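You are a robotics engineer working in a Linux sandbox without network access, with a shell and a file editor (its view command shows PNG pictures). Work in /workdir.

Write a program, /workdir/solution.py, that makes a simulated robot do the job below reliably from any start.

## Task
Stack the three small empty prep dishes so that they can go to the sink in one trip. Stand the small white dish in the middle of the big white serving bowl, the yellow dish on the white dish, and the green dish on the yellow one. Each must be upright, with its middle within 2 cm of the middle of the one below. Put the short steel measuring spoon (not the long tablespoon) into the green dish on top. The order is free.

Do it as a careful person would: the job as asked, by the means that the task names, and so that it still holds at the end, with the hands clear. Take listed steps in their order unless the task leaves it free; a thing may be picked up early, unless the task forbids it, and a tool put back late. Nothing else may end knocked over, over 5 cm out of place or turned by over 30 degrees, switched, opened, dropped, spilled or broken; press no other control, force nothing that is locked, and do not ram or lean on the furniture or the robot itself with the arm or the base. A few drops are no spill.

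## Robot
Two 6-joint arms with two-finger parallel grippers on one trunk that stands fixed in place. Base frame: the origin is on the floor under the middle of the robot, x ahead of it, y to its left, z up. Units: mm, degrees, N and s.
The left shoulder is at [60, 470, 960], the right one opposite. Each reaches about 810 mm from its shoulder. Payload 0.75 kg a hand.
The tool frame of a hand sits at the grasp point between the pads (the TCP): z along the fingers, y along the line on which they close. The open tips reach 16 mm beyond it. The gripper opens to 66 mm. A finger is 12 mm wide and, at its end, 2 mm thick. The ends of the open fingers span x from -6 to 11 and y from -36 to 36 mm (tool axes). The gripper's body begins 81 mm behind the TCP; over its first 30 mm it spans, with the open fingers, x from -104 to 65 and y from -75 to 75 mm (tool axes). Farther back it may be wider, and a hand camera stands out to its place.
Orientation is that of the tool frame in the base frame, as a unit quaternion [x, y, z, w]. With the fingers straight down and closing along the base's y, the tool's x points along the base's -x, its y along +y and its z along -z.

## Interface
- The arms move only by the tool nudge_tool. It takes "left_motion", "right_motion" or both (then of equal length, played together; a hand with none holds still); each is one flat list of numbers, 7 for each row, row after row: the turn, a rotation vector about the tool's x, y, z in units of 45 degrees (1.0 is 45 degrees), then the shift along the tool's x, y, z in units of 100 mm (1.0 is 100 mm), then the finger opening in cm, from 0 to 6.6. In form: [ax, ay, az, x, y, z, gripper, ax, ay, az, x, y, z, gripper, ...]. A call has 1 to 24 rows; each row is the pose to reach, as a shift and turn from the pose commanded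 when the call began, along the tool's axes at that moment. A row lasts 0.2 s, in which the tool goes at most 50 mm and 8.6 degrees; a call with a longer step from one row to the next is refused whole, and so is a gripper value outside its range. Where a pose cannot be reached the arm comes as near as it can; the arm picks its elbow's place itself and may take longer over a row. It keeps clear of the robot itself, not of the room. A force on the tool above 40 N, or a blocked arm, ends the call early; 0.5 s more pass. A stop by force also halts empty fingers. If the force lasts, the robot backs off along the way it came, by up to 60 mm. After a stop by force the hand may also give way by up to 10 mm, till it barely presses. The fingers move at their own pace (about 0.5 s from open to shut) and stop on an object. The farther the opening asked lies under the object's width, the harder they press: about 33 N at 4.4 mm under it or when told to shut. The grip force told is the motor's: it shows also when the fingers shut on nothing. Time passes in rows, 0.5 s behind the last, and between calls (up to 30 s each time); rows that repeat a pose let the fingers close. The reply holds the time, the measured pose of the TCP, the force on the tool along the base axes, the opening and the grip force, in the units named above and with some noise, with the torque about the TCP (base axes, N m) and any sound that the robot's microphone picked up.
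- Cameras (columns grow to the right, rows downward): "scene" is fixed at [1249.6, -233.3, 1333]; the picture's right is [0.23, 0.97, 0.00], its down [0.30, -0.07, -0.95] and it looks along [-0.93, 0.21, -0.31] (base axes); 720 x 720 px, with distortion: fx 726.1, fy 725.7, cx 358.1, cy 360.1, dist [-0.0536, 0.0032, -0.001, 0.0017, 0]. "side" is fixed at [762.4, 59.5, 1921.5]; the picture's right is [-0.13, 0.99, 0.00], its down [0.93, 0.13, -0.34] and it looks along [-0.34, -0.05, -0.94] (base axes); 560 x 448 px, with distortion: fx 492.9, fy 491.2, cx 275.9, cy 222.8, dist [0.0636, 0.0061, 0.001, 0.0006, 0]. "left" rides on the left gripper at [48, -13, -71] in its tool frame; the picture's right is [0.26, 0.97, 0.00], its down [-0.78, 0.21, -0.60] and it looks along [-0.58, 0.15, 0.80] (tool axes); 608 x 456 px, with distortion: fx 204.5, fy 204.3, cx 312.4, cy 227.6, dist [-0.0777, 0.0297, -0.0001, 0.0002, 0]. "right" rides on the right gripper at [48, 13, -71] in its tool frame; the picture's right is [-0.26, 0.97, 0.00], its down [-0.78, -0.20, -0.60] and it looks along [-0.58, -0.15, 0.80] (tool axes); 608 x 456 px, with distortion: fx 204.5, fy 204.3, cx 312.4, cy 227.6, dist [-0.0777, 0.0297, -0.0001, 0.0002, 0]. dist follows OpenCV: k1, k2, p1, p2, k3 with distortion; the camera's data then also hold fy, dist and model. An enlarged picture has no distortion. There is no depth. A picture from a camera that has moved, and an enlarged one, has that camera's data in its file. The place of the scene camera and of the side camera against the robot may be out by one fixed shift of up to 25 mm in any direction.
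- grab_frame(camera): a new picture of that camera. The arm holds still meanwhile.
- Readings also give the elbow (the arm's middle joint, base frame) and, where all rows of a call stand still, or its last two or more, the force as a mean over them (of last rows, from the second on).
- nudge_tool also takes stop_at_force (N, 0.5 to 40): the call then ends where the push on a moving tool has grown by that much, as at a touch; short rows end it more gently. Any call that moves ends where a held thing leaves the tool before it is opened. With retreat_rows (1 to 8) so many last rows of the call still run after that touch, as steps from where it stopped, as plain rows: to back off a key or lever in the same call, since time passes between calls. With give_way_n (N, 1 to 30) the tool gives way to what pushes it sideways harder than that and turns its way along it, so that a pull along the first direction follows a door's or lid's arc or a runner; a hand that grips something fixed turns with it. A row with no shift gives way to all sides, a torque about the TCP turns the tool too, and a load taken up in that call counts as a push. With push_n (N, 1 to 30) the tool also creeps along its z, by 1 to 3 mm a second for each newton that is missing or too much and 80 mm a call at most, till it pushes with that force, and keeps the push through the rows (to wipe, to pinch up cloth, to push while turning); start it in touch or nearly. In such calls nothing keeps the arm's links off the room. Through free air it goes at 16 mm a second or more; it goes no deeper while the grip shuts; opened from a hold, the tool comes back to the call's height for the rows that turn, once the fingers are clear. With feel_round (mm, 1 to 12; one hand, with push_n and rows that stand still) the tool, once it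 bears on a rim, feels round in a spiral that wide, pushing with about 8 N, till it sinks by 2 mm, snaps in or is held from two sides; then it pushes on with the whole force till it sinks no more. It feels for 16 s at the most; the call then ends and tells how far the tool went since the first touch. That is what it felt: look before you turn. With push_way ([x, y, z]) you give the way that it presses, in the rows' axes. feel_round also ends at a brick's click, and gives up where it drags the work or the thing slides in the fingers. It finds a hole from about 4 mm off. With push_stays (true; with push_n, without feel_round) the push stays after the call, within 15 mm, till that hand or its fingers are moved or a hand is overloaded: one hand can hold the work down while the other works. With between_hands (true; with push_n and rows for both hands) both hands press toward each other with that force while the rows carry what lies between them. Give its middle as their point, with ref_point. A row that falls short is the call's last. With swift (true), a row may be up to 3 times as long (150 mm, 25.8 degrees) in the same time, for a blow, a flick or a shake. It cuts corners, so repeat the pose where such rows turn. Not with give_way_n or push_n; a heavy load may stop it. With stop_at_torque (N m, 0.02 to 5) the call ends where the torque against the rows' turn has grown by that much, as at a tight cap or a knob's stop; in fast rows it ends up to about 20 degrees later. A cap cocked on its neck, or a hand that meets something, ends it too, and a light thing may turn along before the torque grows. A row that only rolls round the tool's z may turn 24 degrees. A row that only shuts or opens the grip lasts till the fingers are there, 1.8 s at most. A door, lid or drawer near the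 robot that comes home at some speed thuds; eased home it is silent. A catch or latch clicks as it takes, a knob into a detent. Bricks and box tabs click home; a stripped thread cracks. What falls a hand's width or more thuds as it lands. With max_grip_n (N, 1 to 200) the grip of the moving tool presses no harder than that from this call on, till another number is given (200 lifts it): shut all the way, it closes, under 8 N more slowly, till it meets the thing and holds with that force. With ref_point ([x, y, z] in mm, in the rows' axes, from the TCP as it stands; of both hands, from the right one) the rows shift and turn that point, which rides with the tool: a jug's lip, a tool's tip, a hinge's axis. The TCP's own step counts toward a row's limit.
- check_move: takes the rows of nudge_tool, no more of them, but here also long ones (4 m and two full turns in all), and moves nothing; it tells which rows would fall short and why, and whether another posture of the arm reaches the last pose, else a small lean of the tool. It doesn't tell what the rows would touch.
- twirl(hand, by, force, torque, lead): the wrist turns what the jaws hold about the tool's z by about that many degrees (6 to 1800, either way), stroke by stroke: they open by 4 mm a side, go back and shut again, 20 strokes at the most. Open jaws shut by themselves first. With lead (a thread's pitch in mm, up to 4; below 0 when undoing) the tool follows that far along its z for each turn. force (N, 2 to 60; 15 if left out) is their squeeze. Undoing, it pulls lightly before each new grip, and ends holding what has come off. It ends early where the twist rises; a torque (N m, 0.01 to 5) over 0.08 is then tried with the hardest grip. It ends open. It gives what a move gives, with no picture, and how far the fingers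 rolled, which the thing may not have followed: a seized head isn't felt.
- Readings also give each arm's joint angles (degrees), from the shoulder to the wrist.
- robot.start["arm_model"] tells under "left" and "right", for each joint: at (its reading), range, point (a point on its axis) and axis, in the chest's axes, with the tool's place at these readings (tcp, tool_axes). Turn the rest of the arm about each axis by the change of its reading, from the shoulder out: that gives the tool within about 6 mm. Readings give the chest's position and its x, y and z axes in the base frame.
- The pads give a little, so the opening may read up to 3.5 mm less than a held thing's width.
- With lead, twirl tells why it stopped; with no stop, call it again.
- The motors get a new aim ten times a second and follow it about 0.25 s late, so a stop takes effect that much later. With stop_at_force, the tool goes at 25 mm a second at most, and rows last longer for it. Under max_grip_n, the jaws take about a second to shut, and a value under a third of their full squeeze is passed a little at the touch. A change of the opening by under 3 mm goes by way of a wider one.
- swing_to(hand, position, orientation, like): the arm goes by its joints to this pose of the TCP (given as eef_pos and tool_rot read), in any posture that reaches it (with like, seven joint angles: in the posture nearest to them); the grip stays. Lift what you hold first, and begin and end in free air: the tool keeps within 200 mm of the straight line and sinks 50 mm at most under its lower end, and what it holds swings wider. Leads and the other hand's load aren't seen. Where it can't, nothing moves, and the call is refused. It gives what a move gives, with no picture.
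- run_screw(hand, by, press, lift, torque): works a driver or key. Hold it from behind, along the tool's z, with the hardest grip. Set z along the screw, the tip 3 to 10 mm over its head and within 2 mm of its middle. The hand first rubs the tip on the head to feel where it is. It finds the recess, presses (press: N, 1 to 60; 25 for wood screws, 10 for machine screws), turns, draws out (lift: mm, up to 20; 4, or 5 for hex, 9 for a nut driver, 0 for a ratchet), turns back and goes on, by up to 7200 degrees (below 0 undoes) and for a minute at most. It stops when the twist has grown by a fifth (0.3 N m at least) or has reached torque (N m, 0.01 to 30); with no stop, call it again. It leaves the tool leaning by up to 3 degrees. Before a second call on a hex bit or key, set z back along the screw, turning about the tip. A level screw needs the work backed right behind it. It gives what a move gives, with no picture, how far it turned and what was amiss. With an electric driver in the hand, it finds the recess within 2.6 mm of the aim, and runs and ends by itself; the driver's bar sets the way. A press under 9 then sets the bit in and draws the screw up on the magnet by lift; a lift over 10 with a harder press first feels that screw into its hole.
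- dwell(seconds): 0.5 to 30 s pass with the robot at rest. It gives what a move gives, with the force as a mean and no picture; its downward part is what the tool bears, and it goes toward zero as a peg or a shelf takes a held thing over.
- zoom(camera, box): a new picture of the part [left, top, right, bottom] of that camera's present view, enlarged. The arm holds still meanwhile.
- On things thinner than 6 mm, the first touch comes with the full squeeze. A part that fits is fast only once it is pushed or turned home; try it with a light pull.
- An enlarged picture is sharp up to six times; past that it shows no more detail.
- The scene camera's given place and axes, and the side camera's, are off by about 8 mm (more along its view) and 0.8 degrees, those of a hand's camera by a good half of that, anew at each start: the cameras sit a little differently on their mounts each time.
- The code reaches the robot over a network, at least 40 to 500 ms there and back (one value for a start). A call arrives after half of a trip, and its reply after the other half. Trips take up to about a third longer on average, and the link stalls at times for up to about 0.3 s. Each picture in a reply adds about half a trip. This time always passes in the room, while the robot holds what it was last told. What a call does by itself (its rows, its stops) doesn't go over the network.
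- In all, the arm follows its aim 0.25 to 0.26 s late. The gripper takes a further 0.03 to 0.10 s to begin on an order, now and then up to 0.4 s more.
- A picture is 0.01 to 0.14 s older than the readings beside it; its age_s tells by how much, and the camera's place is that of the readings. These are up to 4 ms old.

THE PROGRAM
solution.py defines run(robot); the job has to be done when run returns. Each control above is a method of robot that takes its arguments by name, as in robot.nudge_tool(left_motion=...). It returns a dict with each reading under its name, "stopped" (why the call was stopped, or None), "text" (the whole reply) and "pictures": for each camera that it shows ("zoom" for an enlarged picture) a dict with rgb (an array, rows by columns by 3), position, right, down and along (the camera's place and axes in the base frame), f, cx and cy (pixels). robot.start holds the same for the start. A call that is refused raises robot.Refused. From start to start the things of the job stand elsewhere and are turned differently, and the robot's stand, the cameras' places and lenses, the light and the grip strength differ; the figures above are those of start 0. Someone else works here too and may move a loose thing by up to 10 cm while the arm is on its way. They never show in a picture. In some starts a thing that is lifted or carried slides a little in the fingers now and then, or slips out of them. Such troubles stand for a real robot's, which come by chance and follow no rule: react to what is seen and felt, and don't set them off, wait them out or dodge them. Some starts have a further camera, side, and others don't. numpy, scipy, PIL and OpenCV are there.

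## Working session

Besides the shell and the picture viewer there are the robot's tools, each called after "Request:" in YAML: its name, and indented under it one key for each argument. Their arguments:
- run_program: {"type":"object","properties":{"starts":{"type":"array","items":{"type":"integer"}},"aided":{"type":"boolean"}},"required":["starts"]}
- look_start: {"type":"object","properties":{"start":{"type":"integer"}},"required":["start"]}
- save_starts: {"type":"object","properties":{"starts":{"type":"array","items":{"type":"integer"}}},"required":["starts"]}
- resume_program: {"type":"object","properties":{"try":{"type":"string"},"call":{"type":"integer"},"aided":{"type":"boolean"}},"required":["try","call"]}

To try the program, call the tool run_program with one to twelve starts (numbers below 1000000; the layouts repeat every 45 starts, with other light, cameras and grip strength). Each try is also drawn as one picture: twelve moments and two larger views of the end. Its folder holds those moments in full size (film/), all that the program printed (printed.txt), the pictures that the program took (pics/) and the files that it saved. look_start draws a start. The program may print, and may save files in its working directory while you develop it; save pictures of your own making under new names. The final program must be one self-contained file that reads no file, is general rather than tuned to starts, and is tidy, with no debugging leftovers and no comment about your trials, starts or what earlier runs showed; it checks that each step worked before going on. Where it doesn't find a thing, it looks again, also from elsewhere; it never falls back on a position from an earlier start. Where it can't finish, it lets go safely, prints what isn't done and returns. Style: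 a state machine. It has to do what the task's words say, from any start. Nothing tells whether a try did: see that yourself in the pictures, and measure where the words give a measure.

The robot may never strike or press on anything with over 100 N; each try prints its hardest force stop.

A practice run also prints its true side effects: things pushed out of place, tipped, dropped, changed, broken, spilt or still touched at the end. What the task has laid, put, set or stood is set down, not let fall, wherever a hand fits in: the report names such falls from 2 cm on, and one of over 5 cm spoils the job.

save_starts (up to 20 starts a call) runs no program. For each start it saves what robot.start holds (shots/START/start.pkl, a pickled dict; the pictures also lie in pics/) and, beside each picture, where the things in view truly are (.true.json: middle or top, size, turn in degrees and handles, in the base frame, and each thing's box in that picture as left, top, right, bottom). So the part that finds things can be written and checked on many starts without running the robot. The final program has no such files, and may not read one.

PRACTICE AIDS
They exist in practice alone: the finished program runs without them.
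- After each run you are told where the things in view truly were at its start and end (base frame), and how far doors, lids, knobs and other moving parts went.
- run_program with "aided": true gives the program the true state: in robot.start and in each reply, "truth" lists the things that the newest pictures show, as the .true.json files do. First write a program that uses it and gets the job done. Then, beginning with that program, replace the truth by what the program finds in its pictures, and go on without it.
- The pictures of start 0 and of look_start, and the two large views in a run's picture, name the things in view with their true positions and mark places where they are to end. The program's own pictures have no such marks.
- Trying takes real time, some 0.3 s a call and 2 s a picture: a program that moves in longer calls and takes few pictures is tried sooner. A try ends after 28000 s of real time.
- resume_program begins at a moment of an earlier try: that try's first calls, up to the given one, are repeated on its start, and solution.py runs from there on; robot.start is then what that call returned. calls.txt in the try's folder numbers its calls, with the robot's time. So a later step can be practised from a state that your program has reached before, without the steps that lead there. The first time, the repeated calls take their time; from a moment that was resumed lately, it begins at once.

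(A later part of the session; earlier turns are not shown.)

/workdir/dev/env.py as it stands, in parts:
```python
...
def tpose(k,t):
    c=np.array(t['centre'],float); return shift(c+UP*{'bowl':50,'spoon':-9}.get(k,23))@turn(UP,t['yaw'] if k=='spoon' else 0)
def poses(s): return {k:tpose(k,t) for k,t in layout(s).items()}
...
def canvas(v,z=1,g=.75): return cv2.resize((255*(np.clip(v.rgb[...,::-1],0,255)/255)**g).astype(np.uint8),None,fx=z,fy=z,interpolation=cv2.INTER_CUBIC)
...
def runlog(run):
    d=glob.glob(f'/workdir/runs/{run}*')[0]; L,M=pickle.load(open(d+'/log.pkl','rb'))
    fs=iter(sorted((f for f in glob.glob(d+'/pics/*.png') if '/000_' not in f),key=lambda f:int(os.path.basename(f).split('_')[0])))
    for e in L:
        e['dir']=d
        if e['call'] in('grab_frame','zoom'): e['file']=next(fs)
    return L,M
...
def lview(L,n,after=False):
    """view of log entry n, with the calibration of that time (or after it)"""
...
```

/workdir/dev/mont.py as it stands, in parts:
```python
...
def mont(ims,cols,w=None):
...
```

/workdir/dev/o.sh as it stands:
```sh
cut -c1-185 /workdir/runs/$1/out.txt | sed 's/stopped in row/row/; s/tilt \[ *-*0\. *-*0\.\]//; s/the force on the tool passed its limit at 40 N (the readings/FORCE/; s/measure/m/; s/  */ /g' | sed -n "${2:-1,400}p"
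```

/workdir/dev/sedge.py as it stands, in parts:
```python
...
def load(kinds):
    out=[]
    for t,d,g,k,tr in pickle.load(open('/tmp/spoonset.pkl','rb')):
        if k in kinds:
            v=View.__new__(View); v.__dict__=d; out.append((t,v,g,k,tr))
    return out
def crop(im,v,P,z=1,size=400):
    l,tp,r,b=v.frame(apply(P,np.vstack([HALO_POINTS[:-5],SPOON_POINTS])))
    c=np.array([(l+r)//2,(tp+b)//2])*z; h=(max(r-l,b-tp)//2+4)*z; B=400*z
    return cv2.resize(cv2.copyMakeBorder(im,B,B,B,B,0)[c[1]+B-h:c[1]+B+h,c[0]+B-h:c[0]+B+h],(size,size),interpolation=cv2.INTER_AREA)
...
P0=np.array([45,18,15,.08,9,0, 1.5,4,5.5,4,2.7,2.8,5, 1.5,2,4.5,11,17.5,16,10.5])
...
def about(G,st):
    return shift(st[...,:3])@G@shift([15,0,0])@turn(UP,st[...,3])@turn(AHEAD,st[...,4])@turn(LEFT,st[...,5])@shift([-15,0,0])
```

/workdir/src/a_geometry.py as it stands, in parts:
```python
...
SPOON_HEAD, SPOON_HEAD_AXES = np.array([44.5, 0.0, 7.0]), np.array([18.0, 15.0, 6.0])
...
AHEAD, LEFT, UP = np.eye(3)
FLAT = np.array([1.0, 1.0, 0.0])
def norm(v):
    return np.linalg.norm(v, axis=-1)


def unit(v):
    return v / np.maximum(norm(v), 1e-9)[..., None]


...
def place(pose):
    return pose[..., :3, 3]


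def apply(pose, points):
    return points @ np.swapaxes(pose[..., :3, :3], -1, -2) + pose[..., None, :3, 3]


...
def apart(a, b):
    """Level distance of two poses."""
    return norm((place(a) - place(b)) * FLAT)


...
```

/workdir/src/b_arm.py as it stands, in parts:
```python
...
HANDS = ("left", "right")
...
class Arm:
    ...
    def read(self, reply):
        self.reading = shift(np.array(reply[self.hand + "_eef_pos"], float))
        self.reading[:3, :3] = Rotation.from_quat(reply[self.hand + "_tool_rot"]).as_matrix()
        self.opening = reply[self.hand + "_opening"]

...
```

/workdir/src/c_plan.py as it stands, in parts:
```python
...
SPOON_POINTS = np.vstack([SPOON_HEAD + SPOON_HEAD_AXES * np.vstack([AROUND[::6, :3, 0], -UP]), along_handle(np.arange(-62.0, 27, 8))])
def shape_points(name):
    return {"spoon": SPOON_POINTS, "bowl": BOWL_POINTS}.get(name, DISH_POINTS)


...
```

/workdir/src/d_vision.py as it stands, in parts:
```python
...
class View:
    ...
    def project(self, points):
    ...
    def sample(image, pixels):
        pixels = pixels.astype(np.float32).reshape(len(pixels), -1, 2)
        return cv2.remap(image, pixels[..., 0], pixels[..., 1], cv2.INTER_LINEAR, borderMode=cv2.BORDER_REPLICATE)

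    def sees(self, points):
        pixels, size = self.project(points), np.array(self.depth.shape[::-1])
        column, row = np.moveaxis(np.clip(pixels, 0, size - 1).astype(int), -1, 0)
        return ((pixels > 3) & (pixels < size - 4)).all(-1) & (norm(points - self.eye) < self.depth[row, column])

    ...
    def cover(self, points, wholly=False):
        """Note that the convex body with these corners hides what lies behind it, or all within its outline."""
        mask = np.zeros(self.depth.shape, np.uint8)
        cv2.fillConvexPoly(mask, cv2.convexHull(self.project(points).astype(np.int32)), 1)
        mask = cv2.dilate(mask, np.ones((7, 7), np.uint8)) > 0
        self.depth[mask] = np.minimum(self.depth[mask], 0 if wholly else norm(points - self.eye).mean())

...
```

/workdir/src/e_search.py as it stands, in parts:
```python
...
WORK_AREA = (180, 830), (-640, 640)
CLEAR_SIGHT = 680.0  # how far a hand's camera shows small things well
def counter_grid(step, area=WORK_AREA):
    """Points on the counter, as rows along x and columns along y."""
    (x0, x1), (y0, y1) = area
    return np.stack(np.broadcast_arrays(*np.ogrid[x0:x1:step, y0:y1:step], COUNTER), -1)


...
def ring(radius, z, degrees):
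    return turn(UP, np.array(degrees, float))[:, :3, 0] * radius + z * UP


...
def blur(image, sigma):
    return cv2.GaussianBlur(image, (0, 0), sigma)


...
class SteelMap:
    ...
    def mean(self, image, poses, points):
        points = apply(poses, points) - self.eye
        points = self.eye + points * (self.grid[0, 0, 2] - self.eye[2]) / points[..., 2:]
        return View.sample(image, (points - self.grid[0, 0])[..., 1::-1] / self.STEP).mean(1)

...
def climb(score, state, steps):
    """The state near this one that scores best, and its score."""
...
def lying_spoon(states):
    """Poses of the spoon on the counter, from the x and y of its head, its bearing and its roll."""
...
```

View /tmp/a.png

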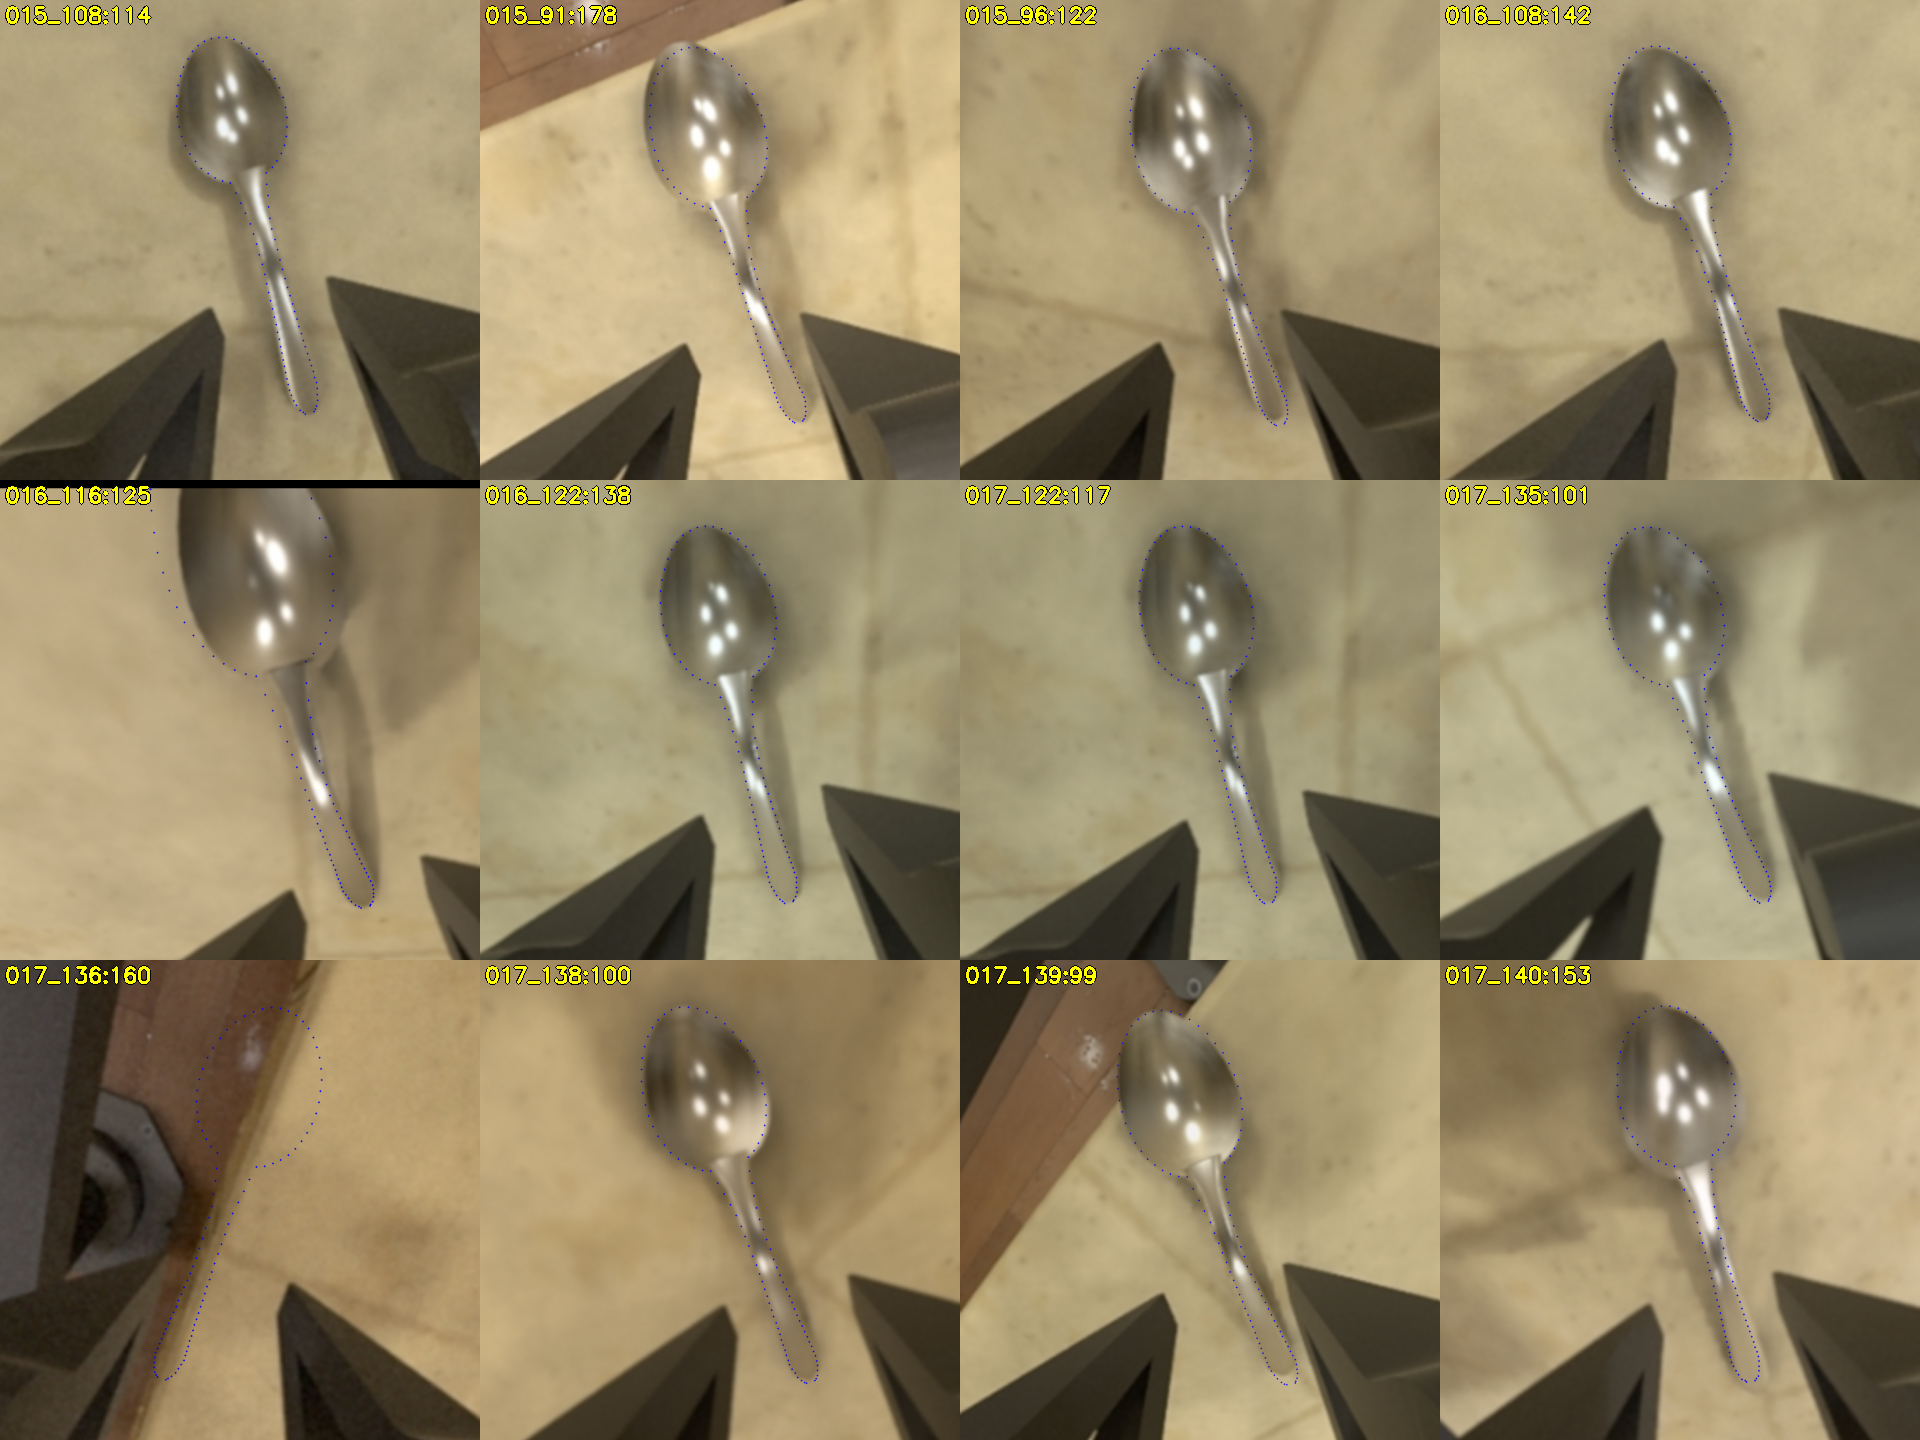

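```bash
cd /workdir && export OMP_NUM_THREADS=1 && cat >> dev/sedge.py <<'E'
def sections(p):
    cx,a,b,k,z0,sl=p[:6]; w=p[6:13]; h=p[13:20]; X=np.array([-62,-58,-48,-25,0,15,27.])
    t=np.radians(np.arange(160,0,-8.)-4)
    head=np.stack([cx+a*np.cos(t),z0+sl*np.cos(t),b*np.sin(t)*(1-k*np.cos(t)),p[20]*np.sin(t)],1)
    x=np.r_[-61.5,-60.5,-59,np.arange(-56,27,3.)]
    return np.vstack([np.stack([x,np.interp(x,X,h),np.interp(x,X,w),0*x+p[21]],1),head])
def sil(v,poses,S):
    eye=((v.eye-place(poses))[:,None]@poses[:,:3,:3])[:,0]
    across=unit(np.cross(eye-[0,0,10],AHEAD))[:,None,None]*np.array([1,-1])[:,None,None]
    axes=np.c_[0*S[:,0],S[:,2:]]
    d=np.minimum(across,[1,1,0])+[0,0,-1e-6]
    pts=np.c_[S[:,0],0*S[:,0],S[:,1]]+axes*unit(axes*d)
    return apply(poses,np.concatenate([pts[:,0],pts[:,1,::-1]],1))
def field(v,eps,cw=1.5):
    key=(eps,cw); F=v.__dict__.setdefault('F',{})
    if key not in F:
        l=np.log(v.rgb+8); c=np.dstack([l.mean(2),cw*(l[...,2]-l[...,0])])
        g=(cv2.Sobel(c,-1,1,0)+1j*cv2.Sobel(c,-1,0,1))/8
        f=(g*g).sum(2)/((abs(g)**2).sum(2)+eps**2); F[key]=np.dstack([f.real,f.imag]).astype(np.float32)
    return F[key]
def evid(v,poses,S,eps,cw=1.5):
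    pts=sil(v,poses,S); px=v.project(pts); t=unit(np.gradient(px,axis=1)); f=v.sample(field(v,eps,cw),px)
    return (f[...,0]*(t[...,1]**2-t[...,0]**2)-2*f[...,1]*t[...,0]*t[...,1]), v.sees(pts)
def sc2(v,poses,S,eps,cw=1.5):
    e,s=evid(v,poses,S,eps,cw); return (e*s).sum(1)/np.maximum(s.sum(1),.7*s.shape[1])
E
cat > /tmp/t.py <<'E'
exec(open('/workdir/dev/sedge.py').read())
from scipy.optimize import minimize
S=load(['hover']); fits=pickle.load(open('/tmp/fits.pkl','rb'))
D=[[s[1],P] for s,P in zip(S,fits) if s[4]['tilt']<5 and '116' not in s[0] and '_97' not in s[0]]
Z=[s for s in load(['zoom']) if s[4]['tilt']<5]
p=np.r_[P0,8,1.5]
n=0
for t,v,g,k,tr in Z:
    G=tpose('spoon',tr)
    if not v.sees(apply(G,SPOON_POINTS)).all(): continue
    st=np.mgrid[-24:25:1.5,-24:25:1.5,-6:7:2].reshape(3,-1).T; st=np.c_[st[:,:2],0*st[:,0],st[:,2],0*st[:,:2]]
    s=sc2(v,about(G,st),sections(p),.03); print(t,'%.2f'%s.max(),st[s.argmax()][[0,1,3]],round(norm(v.eye-place(G))),round(v.focal[0]),end=' | ')
    if s.max()>.45: D.append([v,about(G,st[s.argmax()])])
print(len(D))
for it in range(5):
    Sx=sections(p); q=[]
    for d in D:
        v,G=d; zz=2 if v.focal[0]<250 else 0
        x,qq=climb(lambda x:sc2(v,about(G,np.c_[x,0*x[:,:2]]),Sx,.05),np.zeros(4),np.array([.6,.6,zz/2,.6])); d[1]=about(G,np.r_[x,0,0]); q.append(qq)
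    print(it,np.mean(q),np.round(p,2).tolist())
    f=lambda p:np.mean([sc2(v,G[None],sections(p),.05)[0] for v,G in D]); best=f(p)
    for i in range(len(p)):
        st=.02 if i==3 else .2 if 6<=i<13 or i in(0,1,2) else .5
        for sg in(1,-1):
            while True:
                pp=p.copy(); pp[i]+=sg*st; s=f(pp)
                if s>best+1e-5 and pp[i]>-3: p,best=pp,s
                else: break
print(np.round(p,2).tolist()); print(np.mean([G[2,3] for v,G in D if v.focal[0]<250]))
E=np.array([evid(v,G[None],sections(p),.03)[0][0] for v,G in D]).mean(0); print(np.c_[sections(p)[:,0],10*E[:len(E)//2],10*E[::-1][:len(E)//2]].T)
pickle.dump(p,open('/tmp/p.pkl','wb'))
ims=[]
for v,P in D[1::6][:12]:
    im=canvas(v,3)
    for u in v.project(sil(v,P[None],sections(p))[0]): cv2.circle(im,tuple(np.round((u+.5)*3-.5).astype(int)),1,(255,0,0),-1)
    ims.append(crop(im,v,P,3,400))
cv2.imwrite('/tmp/a.png',mont(ims,4))
E
time python /tmp/t.py
```

```text
015_108:108 0.72 [-4.5 -3.   0. ] 269 442 | 015_112:158 0.74 [-4.5  4.5  0. ] 274 444 | 015_91:173 0.64 [ 0.  -4.5  0. ] 274 449 | 015_91:182 0.56 [ 0.  -4.5  0. ] 268 430 | 015_96:116 0.69 [-4.5  4.5  2. ] 265 434 | 016_100:152 0.67 [ 3.  -4.5 -4. ] 263 438 | 016_108:136 0.68 [-4.5 -3.   0. ] 267 442 | 016_112:195 0.64 [-4.5  4.5  0. ] 275 440 | 016_116:120 0.61 [ 1.5 -1.5 -2. ] 278 437 | 016_116:137 0.62 [ 3.  -1.5 -2. ] 276 428 | 016_122:133 0.52 [1.5 1.5 0. ] 279 438 | 016_97:140 0.64 [-4.5 15.   2. ] 546 1229 | 017_122:112 0.51 [1.5 1.5 0. ] 278 442 | 017_122:131 0.50 [3. 3. 0.] 278 438 | 017_135:96 0.56 [-4.5  0.   2. ] 274 440 | 017_136:95 0.56 [ 0.  -4.5  0. ] 274 449 | 017_137:108 0.62 [ 3. -3. -4.] 287 443 | 017_138:95 0.68 [ 0.  -1.5 -2. ] 269 428 | 017_138:115 0.71 [ 0.  0. -2.] 267 438 | 017_139:94 0.71 [-6.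   4.5  0. ] 263 428 | 017_139:103 0.73 [-6.   4.5  0. ] 260 426 | 017_139:112 0.70 [-6.   4.5  0. ] 259 428 | 017_139:121 0.71 [-6.   4.5  0. ] 258 426 | 017_140:147 0.77 [-1.5  0.  -2. ] 274 428 | 017_141:197 0.71 [-4.5  4.5  2. ] 267 434 | 017_146:124 0.63 [0.  1.5 0. ] 263 416 | 017_158:119 0.68 [-1.5  0.   4. ] 259 438 | 73
0 0.6201058325737726 [45.0, 18.0, 15.0, 0.08, 9.0, 0.0, 1.5, 4.0, 5.5, 4.0, 2.7, 2.8, 5.0, 1.5, 2.0, 4.5, 11.0, 17.5, 16.0, 10.5, 8.0, 1.5]
1 0.6715001899003876 [45.0, 18.2, 15.2, 0.14, 9.0, 0.0, -0.5, 4.4, 5.5, 4.0, 2.7, 2.2, 4.0, 1.0, 2.5, 4.5, 11.0, 17.0, 14.5, 8.5, 7.0, 1.5]
2 0.6745355626691033 [45.0, 18.2, 15.2, 0.16, 9.0, 0.0, -0.5, 4.4, 5.5, 4.0, 2.7, 2.4, 3.8, 0.5, 2.5, 4.5, 11.0, 17.0, 14.5, 8.5, 6.5, 1.5]
3 0.675488509409656 [45.0, 18.2, 15.2, 0.16, 9.0, 0.0, -0.5, 4.4, 5.5, 4.0, 2.7, 2.6, 3.8, 0.5, 2.5, 4.5, 11.0, 17.0, 14.5, 8.5, 6.0, 1.5]
4 0.6755660162503576 [45.0, 18.2, 15.2, 0.16, 9.0, 0.0, -0.5, 4.4, 5.5, 4.0, 2.7, 2.6, 3.8, 0.5, 2.5, 4.5, 11.0, 17.0, 14.5, 8.5, 6.0, 1.5]
[45.0, 18.2, 15.2, 0.16, 9.0, 0.0, -0.5, 4.4, 5.5, 4.0, 2.7, 2.6, 3.8, 0.5, 2.5, 4.5, 11.0, 17.0, 14.5, 8.5, 6.0, 1.5]
910.6440897647678
[[-61.5 -60.5 -59.  -56.  -53.  -50.  -47.  -44.  -41.  -38.  -35.  -32.  -29.  -26.  -23.  -20.  -17.  -14.  -11.   -8.   -5.   -2.    1.    4.    7.   10.   13.   16.   19.   22.   25.   28.4  29.6  31.1  32.8  34.8
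   37.   39.4  41.8  44.4  46.9  49.4  51.8  54.1  56.2  58.1  59.7  61.1  62.1  62.8  63.2]
 [  6.4   7.    7.1   6.    6.5   7.5   7.    6.5   7.2   6.9   7.    7.4   7.3   7.6   7.4   7.5   7.8   8.1   7.8   7.9   8.4   8.6   8.4   7.8   7.9   7.6   8.    8.1   8.4   8.3   7.3   4.7   6.    6.7   7.5   7.7
    8.4   8.2   8.1   8.4   8.3   8.6   8.6   8.5   8.9   8.7   8.7   8.3   7.6   7.9   7.6]
 [  4.    5.3   5.7   5.6   6.3   6.8   6.9   7.4   7.8   8.    8.1   8.3   8.5   8.5   8.6   9.    9.    8.9   8.7   8.9   8.8   8.4   7.7   7.5   7.6   7.9   8.2   8.    7.6   7.6   7.2   6.1   6.4   7.1   6.9   7.
    7.1   7.3   7.4   7.6   8.2   7.7   8.4   8.2   8.2   8.6   8.6   8.2   7.5   7.7   7.5]]
real	0m20.228s
user	0m19.433s
sys	0m0.832s
```

View /tmp/a.png

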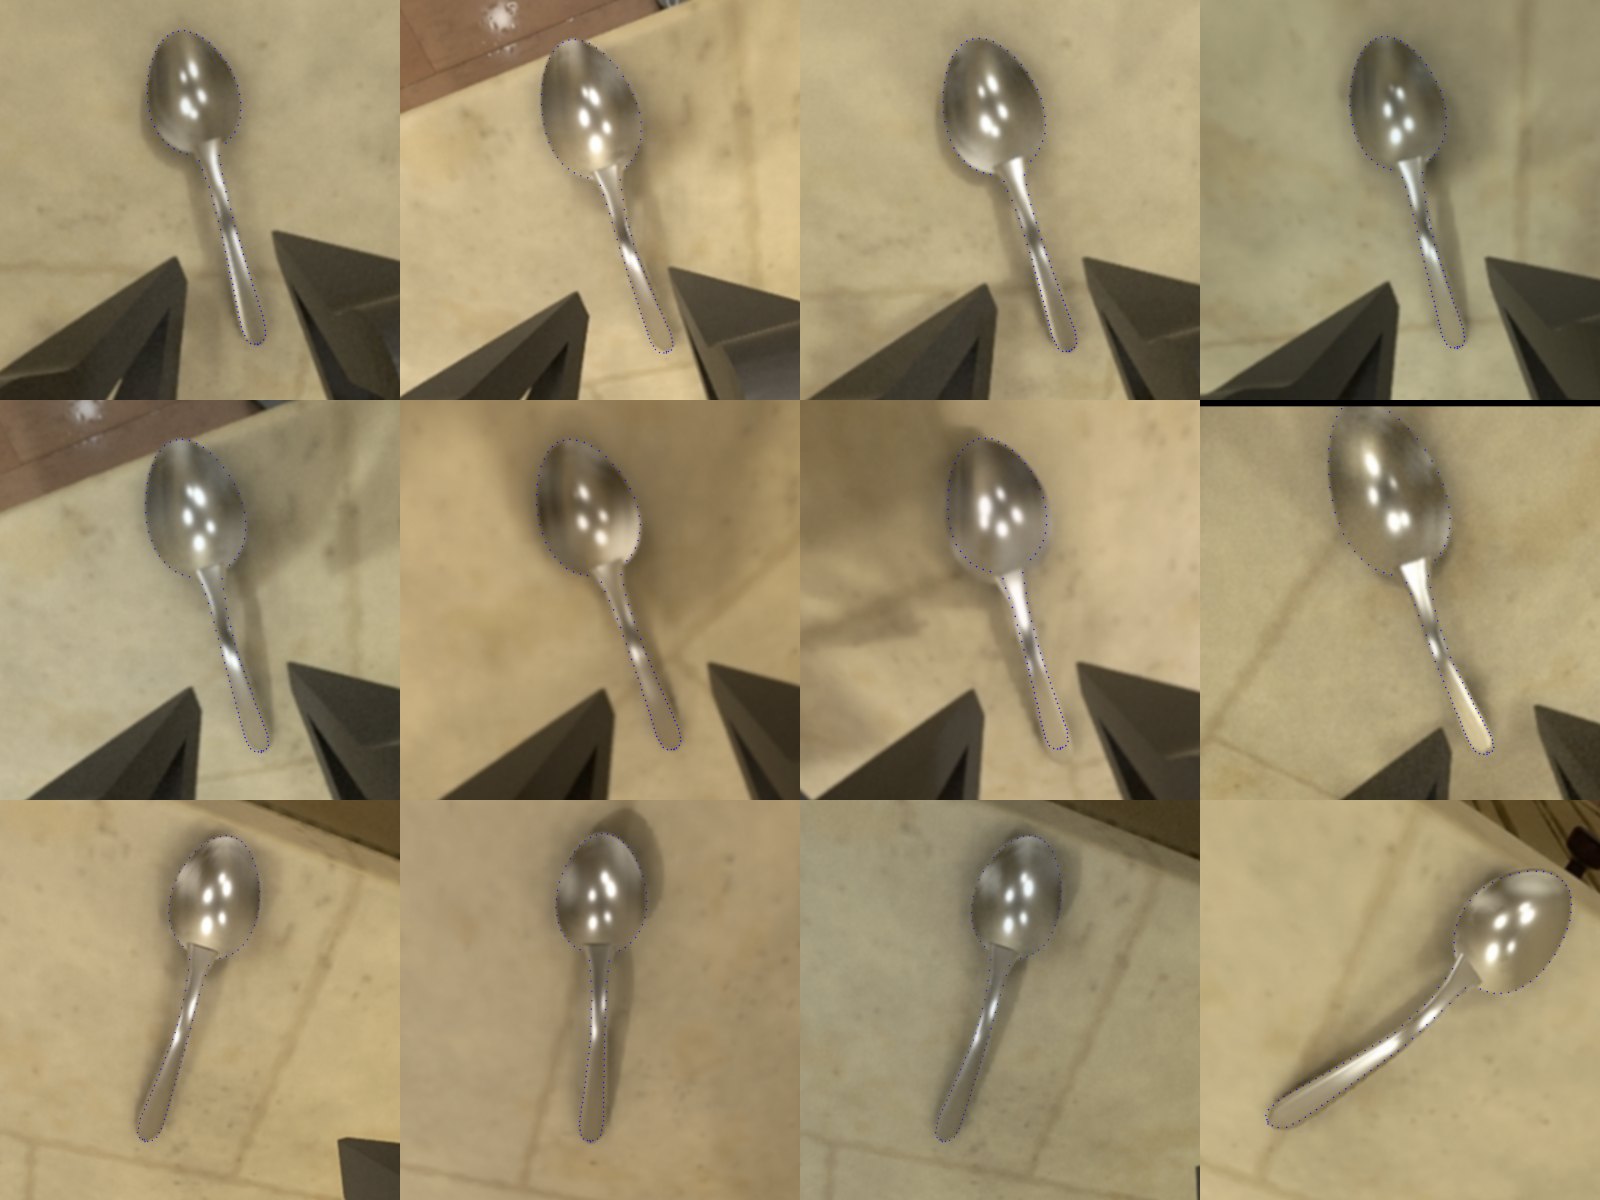

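```bash
cd /workdir && export OMP_NUM_THREADS=1 && sh dev/o.sh 017_start154 | grep -n -i "spoon" | head -50; sh dev/o.sh 017_start166 | grep -i spoon | head -20; cat > /tmp/t.py <<'E'
exec(open('/workdir/dev/sedge.py').read())
ims=[]
for run,sel in (('017_start158',slice(-12,-8)),('017_start154',slice(0,8)),('017_start166',slice(-4,None))):
    L,M=runlog(run); es=[e for e in L if 'file' in e and e['name']=='spoon' and e['state'] in('LOCATE','APPROACH')]
    if '158' in run: es=[e for e in es if e['T']['spoon']['tilt']>45][:4]
    else: es=es[sel]
    for e in es:
        v=lview(L,e['n']); im=canvas(v); P=tpose('spoon',e['T']['spoon']); u=v.project(place(P)[None])[0]; cv2.circle(im,tuple(u.astype(int)),4,(0,0,255),1)
        s=450/max(im.shape[:2]); ims.append(lab(cv2.resize(im,None,fx=s,fy=s),run[9:]+':%d'%e['n']))
cv2.imwrite('/tmp/a.png',mont(ims,4))
E
python /tmp/t.py
```

```text
5:3 find spoon MISS 
10:6 find spoon MISS 
73:94 t203 INSPECT spoon right -> LOCATE open 65.5 [555.0, -370.0, 919.0] tilt 0
74:97 find spoon MISS 
75:100 find spoon MISS 
76:103 find spoon MISS 
77:109 find spoon MISS 
78:113 find spoon MISS 
79:119 find spoon MISS 
80:124 find spoon q0.67 s0.54 err [111.7 329.9 0. ] tilt (28, 0, -27.0, 0) [ 1.1 1.2 -1.9]
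81:128 find spoon MISS 
82:132 find spoon MISS 
83:132 t278 LOCATE spoon right -> LOCATE open 65.5 [555.0, -370.0, 919.0] tilt 0
84:140 find spoon MISS 
85:146 find spoon MISS 
86:150 find spoon MISS 
87:153 find spoon MISS 
88:158 find spoon MISS 
89:163 find spoon MISS 
90:168 find spoon MISS 
91:173 find spoon q0.66 s0.53 err [108.5 328.5 0. ] tilt (27, 0, -27.0, 0) [ 1.1 1.2 -1.9]
92:178 find spoon MISS 
93:181 find spoon MISS 
94:181 t376 LOCATE spoon right -> LOCATE open 65.5 [555.0, -370.0, 919.0] tilt 0
95:188 find spoon MISS 
96:193 find spoon q0.50 s0.48 err [-194.6 -474. 0. ] tilt (99, 0, -27.0, 0) [ 1.1 1.2 -1.9]
97:196 find spoon MISS 
98:199 find spoon MISS 
99:199 t419 LOCATE spoon right -> LOCATE open 65.5 [555.0, -370.0, 919.0] tilt 0
100:205 find spoon MISS 
101:208 find spoon MISS 
102:212 find spoon MISS 
103:216 find spoon MISS 
104:222 find spoon MISS 
105:227 find spoon q0.66 s0.53 err [109.5 329.6 0. ] tilt (27, 0, -27.0, 0) [ 1.1 1.2 -1.9]
106:230 find spoon MISS 
107:233 find spoon MISS 
108:233 t492 LOCATE spoon right -> LOCATE open 65.5 [555.0, -370.0, 919.0] tilt 0
109:241 find spoon MISS 
110:246 find spoon MISS 
111:251 find spoon MISS 
112:254 find spoon MISS 
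113:258 find spoon MISS 
114:263 find spoon MISS 
115:269 find spoon MISS 
116:274 find spoon q0.65 s0.53 err [109.7 329.3 0. ] tilt (28, 0, -27.0, 0) [ 1.1 1.2 -1.9]
117:277 find spoon MISS 
118:280 find spoon MISS 
119:280 t587 LOCATE spoon right -> LOCATE open 65.5 [555.0, -370.0, 919.0] tilt 0
120:288 find spoon MISS 
3 find spoon q0.60 s0.59 err [275.7 153.1 0. ] tilt (21, 0, 67.0, 0) [ 0.8 -0.1 1.8]
110 t250 INSPECT spoon right -> LOCATE open 65.9 [381.0, -216.0, 919.0] tilt 0
112 find spoon MISS 
115 find spoon q0.45 s0.45 err [452.6 231.6 0. ] tilt (58, 0, 67.0, 0) [-7.6 -0.1 3.5]
115 t259 LOCATE spoon right -> PLAN open 65.9 [381.0, -216.0, 919.0] tilt 0
115 t259 PLAN spoon right -> FINISH open 65.9 [381.0, -216.0, 919.0] tilt 0
117 t271 FINISH spoon right -> None open 65.9 [381.0, -216.0, 919.0] tilt 0
```

View /tmp/a.png

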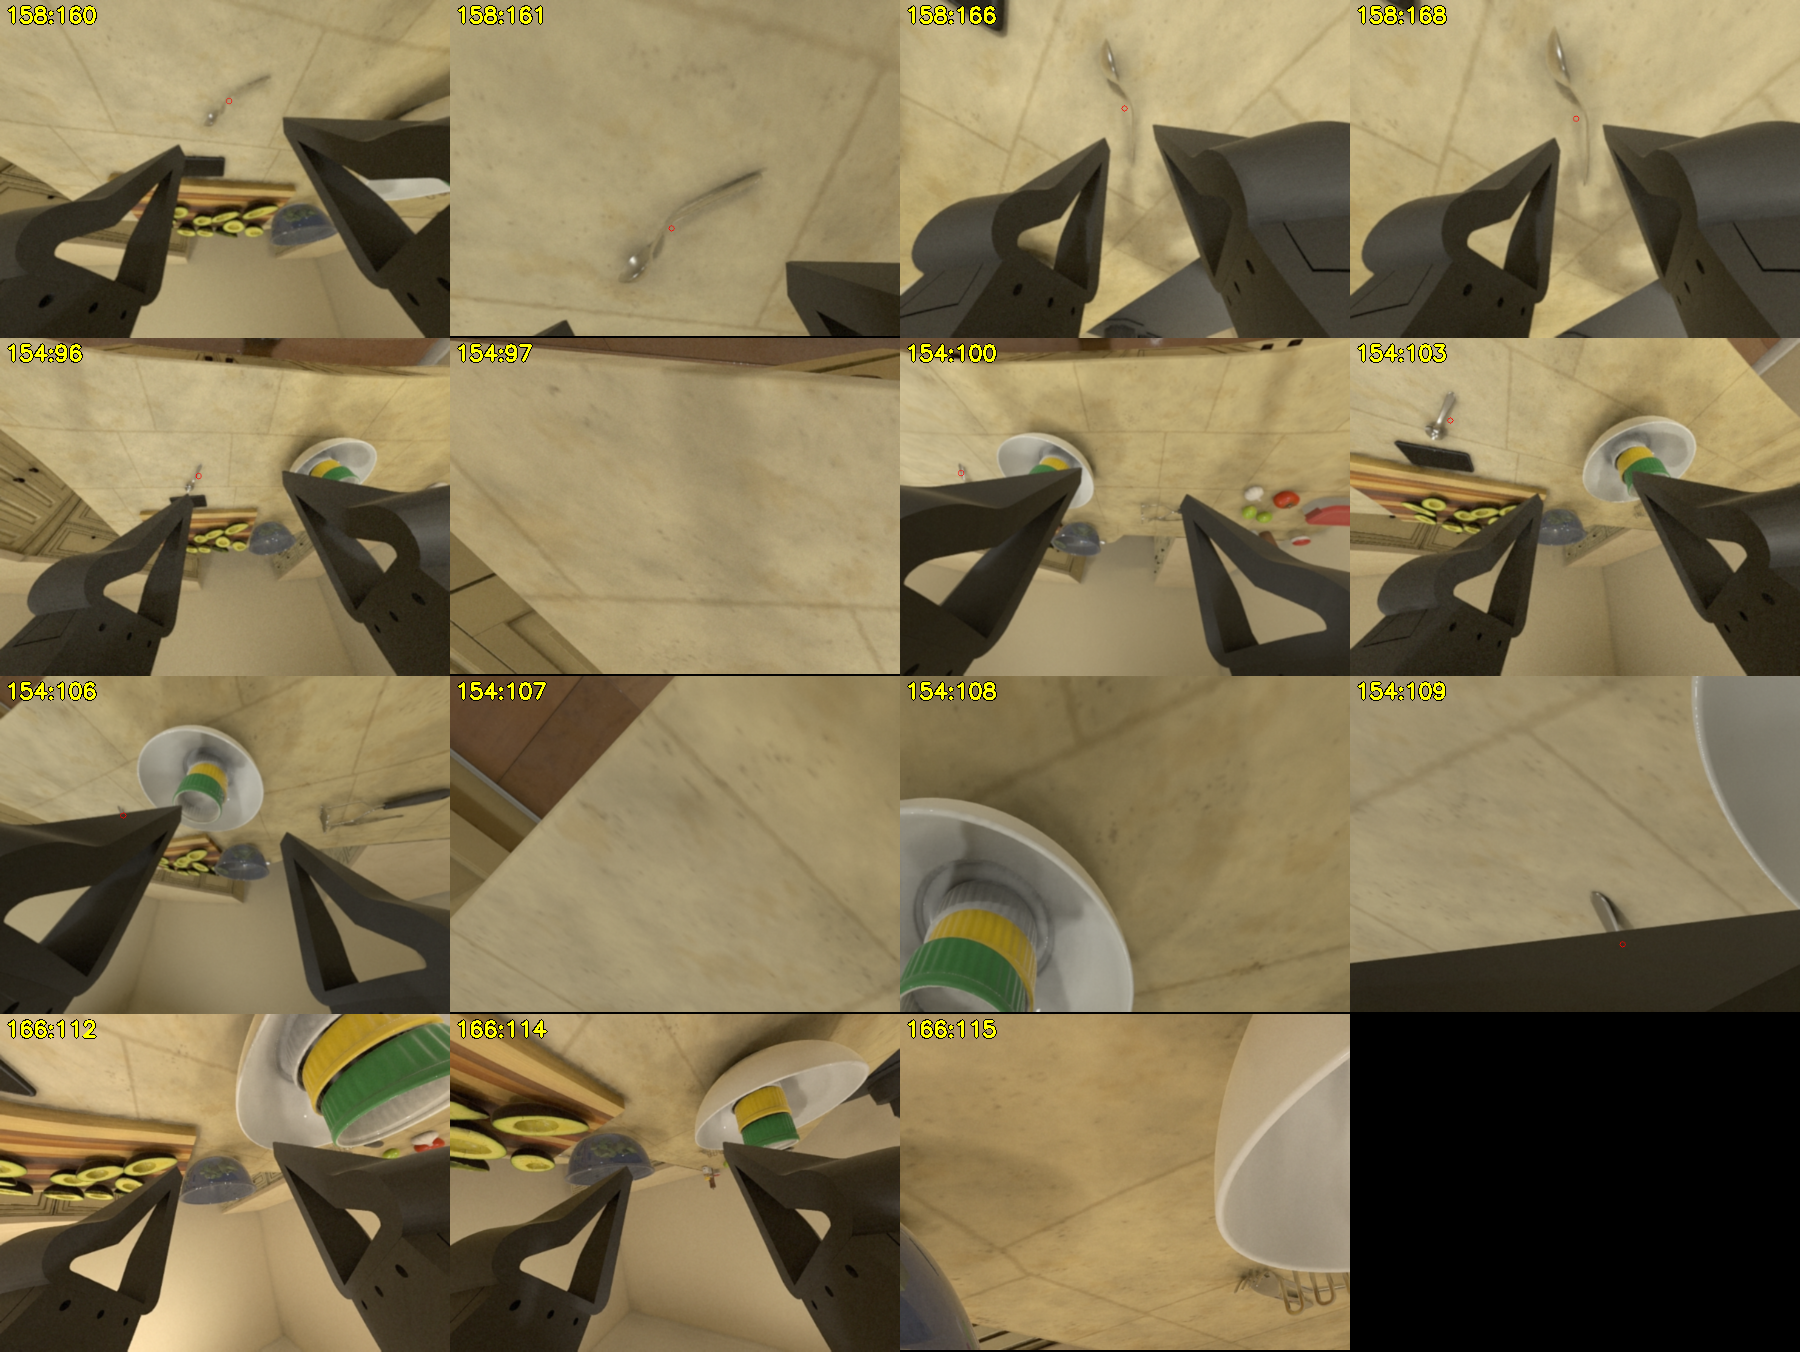

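```bash
cd /workdir && export OMP_NUM_THREADS=1 && cat > dev/snew.py <<'E'
# x, height of the top, half width and depth of the spoon's sections
SPOON_SECTIONS = np.array([[-62, 1, 0.3, 1.5], [-60.5, 1.3, 2, 1.5], [-58, 2.5, 4.4, 1.5], [-48, 4.5, 5.5, 1.5], [-25, 11, 4, 1.5], [0, 17, 2.7, 1.5],
                           [15, 14.5, 2.6, 1.5], [27, 8.7, 3.9, 1.5], [28.4, 9, 7.1, 2.4], [31, 9, 11, 3.9], [35, 9, 13.8, 5], [39.5, 9, 15.2, 5.7], [44.5, 9, 15.3, 6],
                           [49.5, 9, 14.2, 5.8], [54, 9, 12.1, 5.2], [58, 9, 9.4, 4.2], [61, 9, 6.1, 2.8], [62.8, 9, 2.7, 1.2], [63.2, 9, 0.3, 0.3]])
def sect(x): return np.stack([np.interp(x,SPOON_SECTIONS[:,0],c) for c in SPOON_SECTIONS.T],-1)
STATIONS=sect(np.r_[-62,-60.5,-58,np.arange(-54,27,4),SPOON_SECTIONS[8:,0]])
ISHEAD=np.r_[STATIONS[:,0],STATIONS[::-1,0]]>27.5
def efield(v,eps=.03,cw=1.5,sigma=0):
    l=np.log(v.rgb+8); c=np.dstack([l.mean(2),cw*(l[...,2]-l[...,0])])
    g=(cv2.Sobel(c,-1,1,0)+1j*cv2.Sobel(c,-1,0,1))/8
    f=(g*g).sum(2)/((abs(g)**2).sum(2)+eps**2); f=np.dstack([f.real,f.imag]).astype(np.float32)*(v.depth>=1e5)[...,None]
    return blur(f,sigma) if sigma else f
def along(v,F,pts):
    px=v.project(pts); t=unit(np.gradient(px,axis=1)); f=v.sample(F,px)
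    inside=((px>2)&(px<np.array(F.shape[1::-1])-3)).all(-1)
    return (f[...,0]*(t[...,1]**2-t[...,0]**2)-2*f[...,1]*t[...,0]*t[...,1])*inside
def parts(v,F,poses):
    e=along(v,F,sil(v,poses,STATIONS)); return e[:,ISHEAD].mean(1),e[:,~ISHEAD].mean(1)
def smatch(v,F,poses):
    a,b=parts(v,F,poses); return (a+b)/2-abs(a-b)/4
def heads(v,F,area,count):
    g=counter_grid(3,area)+9*UP; ok=v.sees(g)&(norm(g-v.eye)<CLEAR_SIGHT); s=np.zeros(ok.shape,np.float32)
    if not ok.any(): return np.zeros((0,3)),np.zeros(0)
    s[ok]=np.concatenate([along(v,F,p[:,None]+ring(16.5,0,range(0,360,18))).mean(1) for p in np.array_split(g[ok],4) if len(p)])
    pk=(s==cv2.dilate(s,np.ones((5,5))))&(s>.05); o=np.argsort(-s[pk])[:count]
    return g[pk][o],s[pk][o]
def ssearch(v,area,count=20,eps=.03,cw=1.5):
    F=efield(v,eps,cw); H,hs=heads(v,F,area,count); starts=[]
    sc=lambda st:smatch(v,F,lying_spoon(np.c_[st,0*st[:,0]]))
    for h in H:
        st=np.c_[np.tile(h[:2],(120,1)),np.arange(0,360,3)]; s=sc(st); starts.append((s.max(),st[s.argmax()]))
    out=[]
    for _,st in sorted(starts,key=lambda s:-s[0])[:6]:
        st,q=climb(sc,st,np.array([2,2,2.])); out.append((q,lying_spoon(np.r_[st,0])))
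    return sorted(out,key=lambda o:-o[0]),H
def allviews(pat='01[5-7]*',states=('SURVEY','LOCATE','INSPECT'),calls=('grab_frame',)):
    for d in sorted(glob.glob('/workdir/runs/'+pat)):
        run=os.path.basename(d); L,M=runlog(run); T0=next(e['T']['spoon'] for e in L if 'spoon' in e['T'])
        for e in L:
            if 'file' in e and e['kw']['camera'] in HANDS and e['state'] in states and e['call'] in calls and e['n']<200:
                v=lview(L,e['n'],True); t=e['T'].get('spoon',T0)
                for k,p in e['things'].items():
                    if k!='spoon': v.cover(apply(p,1.08*shape_points(k)),wholly=True)
                yield run[:3]+'_'+run[9:]+':%d'%e['n'],v,t,e
E
cat > /tmp/t.py <<'E'
exec(open('/workdir/dev/sedge.py').read()); exec(open('/workdir/dev/snew.py').read())
R=[]; t0=time.time()
for tag,v,t,e in allviews(calls=(sys.argv[1],)):
    P=tpose('spoon',t); vis=v.sees(apply(P,SPOON_POINTS)).mean()*(t['centre'][2]<935); d=norm(v.eye-place(P))
    out,H=ssearch(v,WORK_AREA,30); hd=apply(P,SPOON_HEAD[None])[0]; near=np.flatnonzero(norm((H-hd)*FLAT)<12+d/40)
    ok=[apart(p,P)<15+d/30 and p[:3,0]@P[:3,0]>.95 for q,p in out]
    R.append(dict(tag=tag,vis=vis,d=d,tilt=t['tilt'],rank=near[0] if len(near) else -1,out=out,ok=ok,P=P,eye=v.eye))
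pickle.dump(R,open('/tmp/R_%s.pkl'%sys.argv[1],'wb')); print(len(R),time.time()-t0)
E
(python /tmp/t.py grab_frame & python /tmp/t.py zoom; wait)
cat > /tmp/r.py <<'E'
exec(open('/workdir/dev/sedge.py').read())
for k in('grab_frame','zoom'):
    R=pickle.load(open('/tmp/R_%s.pkl'%k,'rb')); V=[r for r in R if r['vis']>.95 and r['d']<660]
    print(k,len(R),len(V))
    for lo,hi in((0,300),(300,400),(400,500),(500,660)):
        W=[r for r in V if lo<=r['d']<hi]; q=[max([q for (q,p),o in zip(r['out'],r['ok']) if o],default=0) for r in W]
        if W: print(lo,len(W),'first',sum(r['ok'][:1]==[True] for r in W),'top3',sum(any(r['ok'][:3]) for r in W),'any',sum(any(r['ok']) for r in W),'q',100*np.percentile(q,[0,10,25,50,90]),'rank',np.percentile([r['rank']%99 for r in W],[50,75,90,100]))
    print('missed',[(r['tag'],int(r['d']),r['tilt'],int(r['rank'])) for r in V if not any(r['ok'][:3])])
    Fp=sorted([(round(q,2),r['tag'],place(p)[:2].astype(int).tolist(),int(norm(place(p)-r['eye']))) for r in R for (q,p),o in zip(r['out'],r['ok']) if apart(p,r['P'])>60],reverse=True)
    print('false',[(float(a),b,c,d) for a,b,c,d in Fp[:14]])
E
python /tmp/r.py
```

```text
122 18.937736988067627
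392 77.17542099952698
grab_frame 392 111
0 41 first 3 top3 3 any 3 q [0. 0. 0. 0. 0.] rank [29. 98. 98. 98.]
300 2 first 0 top3 0 any 0 q [0. 0. 0. 0. 0.] rank [53.  75.5 89.  98. ]
400 25 first 2 top3 7 any 11 q [ 0.   0.   0.   0.  65.9] rank [ 3.   4.   8.2 98. ]
500 43 first 10 top3 19 any 24 q [ 0.   0.   0.  49.1 63.3] rank [ 2.   4.5  9.4 98. ]
missed [('015_100:2', 442, 0, 3), ('015_108:2', 499, 0, 6), ('015_108:8', 608, 0, 1), ('015_108:49', 613, 0, 5), ('015_108:76', 612, 0, 6), ('015_108:107', 268, 0, 0), ('015_112:27', 569, 0, 0), ('015_112:63', 572, 0, 1), ('015_112:157', 274, 0, 0), ('015_91:172', 273, 0, -1), ('015_91:181', 268, 0, 29), ('015_96:2', 439, 0, 7), ('015_96:115', 264, 0, -1), ('016_100:2', 442, 0, 3), ('016_108:8', 608, 0, 1), ('016_108:135', 266, 0, 0), ('016_112:36', 570, 0, 0), ('016_112:64', 571, 0, 0), ('016_112:103', 564, 0, 0), ('016_112:137', 566, 0, 0), ('016_112:139', 559, 0, 1), ('016_112:164', 569, 0, 0), ('016_112:194', 274, 0, 0), ('016_116:92', 291, 0, 6), ('016_116:119', 278, 0, 6), ('016_116:136', 275, 0, 3), ('016_116:161', 332, 0, -1), ('016_122:2', 462, 0, 4), ('016_122:132', 278, 0, 24), ('017_122:2', 462, 0, 4), ('017_122:111', 277, 0, 10), ('017_122:130', 277, 0, -1), ('017_135:2', 492, 0, 1), ('017_135:8', 611, 0, 1), ('017_135:64', 617, 0, 2), ('017_135:95', 273, 0, 4), ('017_136:8', 527, 0, 2), ('017_136:36', 548, 0, 4), ('017_137:2', 505, 0, 1), ('017_137:107', 287, 0, 6), ('017_138:2', 448, 0, 2), ('017_138:94', 268, 0, 0), ('017_138:114', 267, 0, 16), ('017_139:93', 263, 0, -1), ('017_139:102', 259, 0, -1), ('017_139:111', 258, 0, 17), ('017_139:120', 258, 0, -1), ('017_139:129', 257, 0, -1), ('017_139:138', 258, 0, 29), ('017_139:147', 258, 0, -1), ('017_139:156', 258, 0, -1), ('017_139:165', 257, 0, 8), ('017_139:174',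 256, 0, -1), ('017_139:183', 256, 0, -1), ('017_139:193', 259, 0, -1), ('017_140:2', 435, 0, 1), ('017_140:146', 274, 0, 8), ('017_141:2', 441, 0, 4), ('017_141:196', 267, 0, -1), ('017_146:2', 464, 0, 1), ('017_146:92', 346, 0, 8), ('017_146:123', 263, 0, -1), ('017_154:2', 528, 0, 3), ('017_154:96', 536, 0, 15), ('017_154:103', 442, 0, -1), ('017_154:112', 497, 0, 1), ('017_154:123', 538, 0, 13), ('017_154:144', 528, 0, 3), ('017_154:153', 446, 0, -1), ('017_154:161', 497, 0, 0), ('017_154:172', 539, 0, 22), ('017_154:192', 527, 0, 7), ('017_158:2', 482, 0, 0), ('017_158:84', 293, 0, -1), ('017_158:115', 589, 0, 3), ('017_158:118', 259, 0, -1), ('017_158:160', 259, 90, -1), ('017_158:172', 266, 90, -1), ('017_158:183', 266, 90, -1), ('017_158:194', 266, 90, -1), ('017_166:2', 439, 0, 9), ('017_166:44', 484, 0, 3)]
false [(0.75, '017_154:144', [769, -205], 688), (0.75, '017_135:132', [792, -21], 655), (0.75, '017_122:2', [740, -182], 664), (0.75, '016_122:2', [740, -182], 664), (0.75, '016_112:3', [732, -155], 666), (0.75, '015_112:3', [732, -155], 666), (0.74, '017_154:166', [714, 493], 601), (0.74, '017_140:99', [730, -286], 586), (0.74, '017_140:99', [729, -337], 596), (0.74, '017_140:30', [831, -361], 677), (0.74, '017_140:2', [723, -289], 640), (0.74, '017_136:2', [723, -285], 638), (0.74, '017_136:153', [842, -281], 654), (0.74, '017_135:8', [824, -36], 629)]
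zoom 122 61
0 39 first 36 top3 38 any 39 q [17.8 40.1 64.8 72.  79.6] rank [0.  0.  0.2 3. ]
300 1 first 1 top3 1 any 1 q [54.5 54.5 54.5 54.5 54.5] rank [2. 2. 2. 2.]
400 16 first 16 top3 16 any 16 q [49.1 61.7 68.8 73.9 79.5] rank [0. 0. 0. 1.]
500 5 first 5 top3 5 any 5 q [61.3 63.1 65.7 66.  71.5] rank [0.  0.  0.6 1. ]
missed [('017_158:173', 266, 90, 3)]
false [(0.55, '016_116:158', [755, -490], 473), (0.53, '016_116:158', [756, -490], 474), (0.5, '016_116:159', [689, -368], 374), (0.44, '016_116:158', [790, -506], 506), (0.44, '016_116:158', [790, -520], 513), (0.44, '016_116:158', [752, -523], 489), (0.43, '017_154:150', [770, 369], 680), (0.42, '017_154:167', [738, 393], 614), (0.42, '016_116:158', [756, -499], 478), (0.41, '017_139:166', [230, -145], 274), (0.41, '017_139:103', [230, -146], 275), (0.41, '016_116:159', [678, -354], 362), (0.4, '017_139:112', [230, -144], 274), (0.4, '016_122:189', [638, 245], 561)]
```

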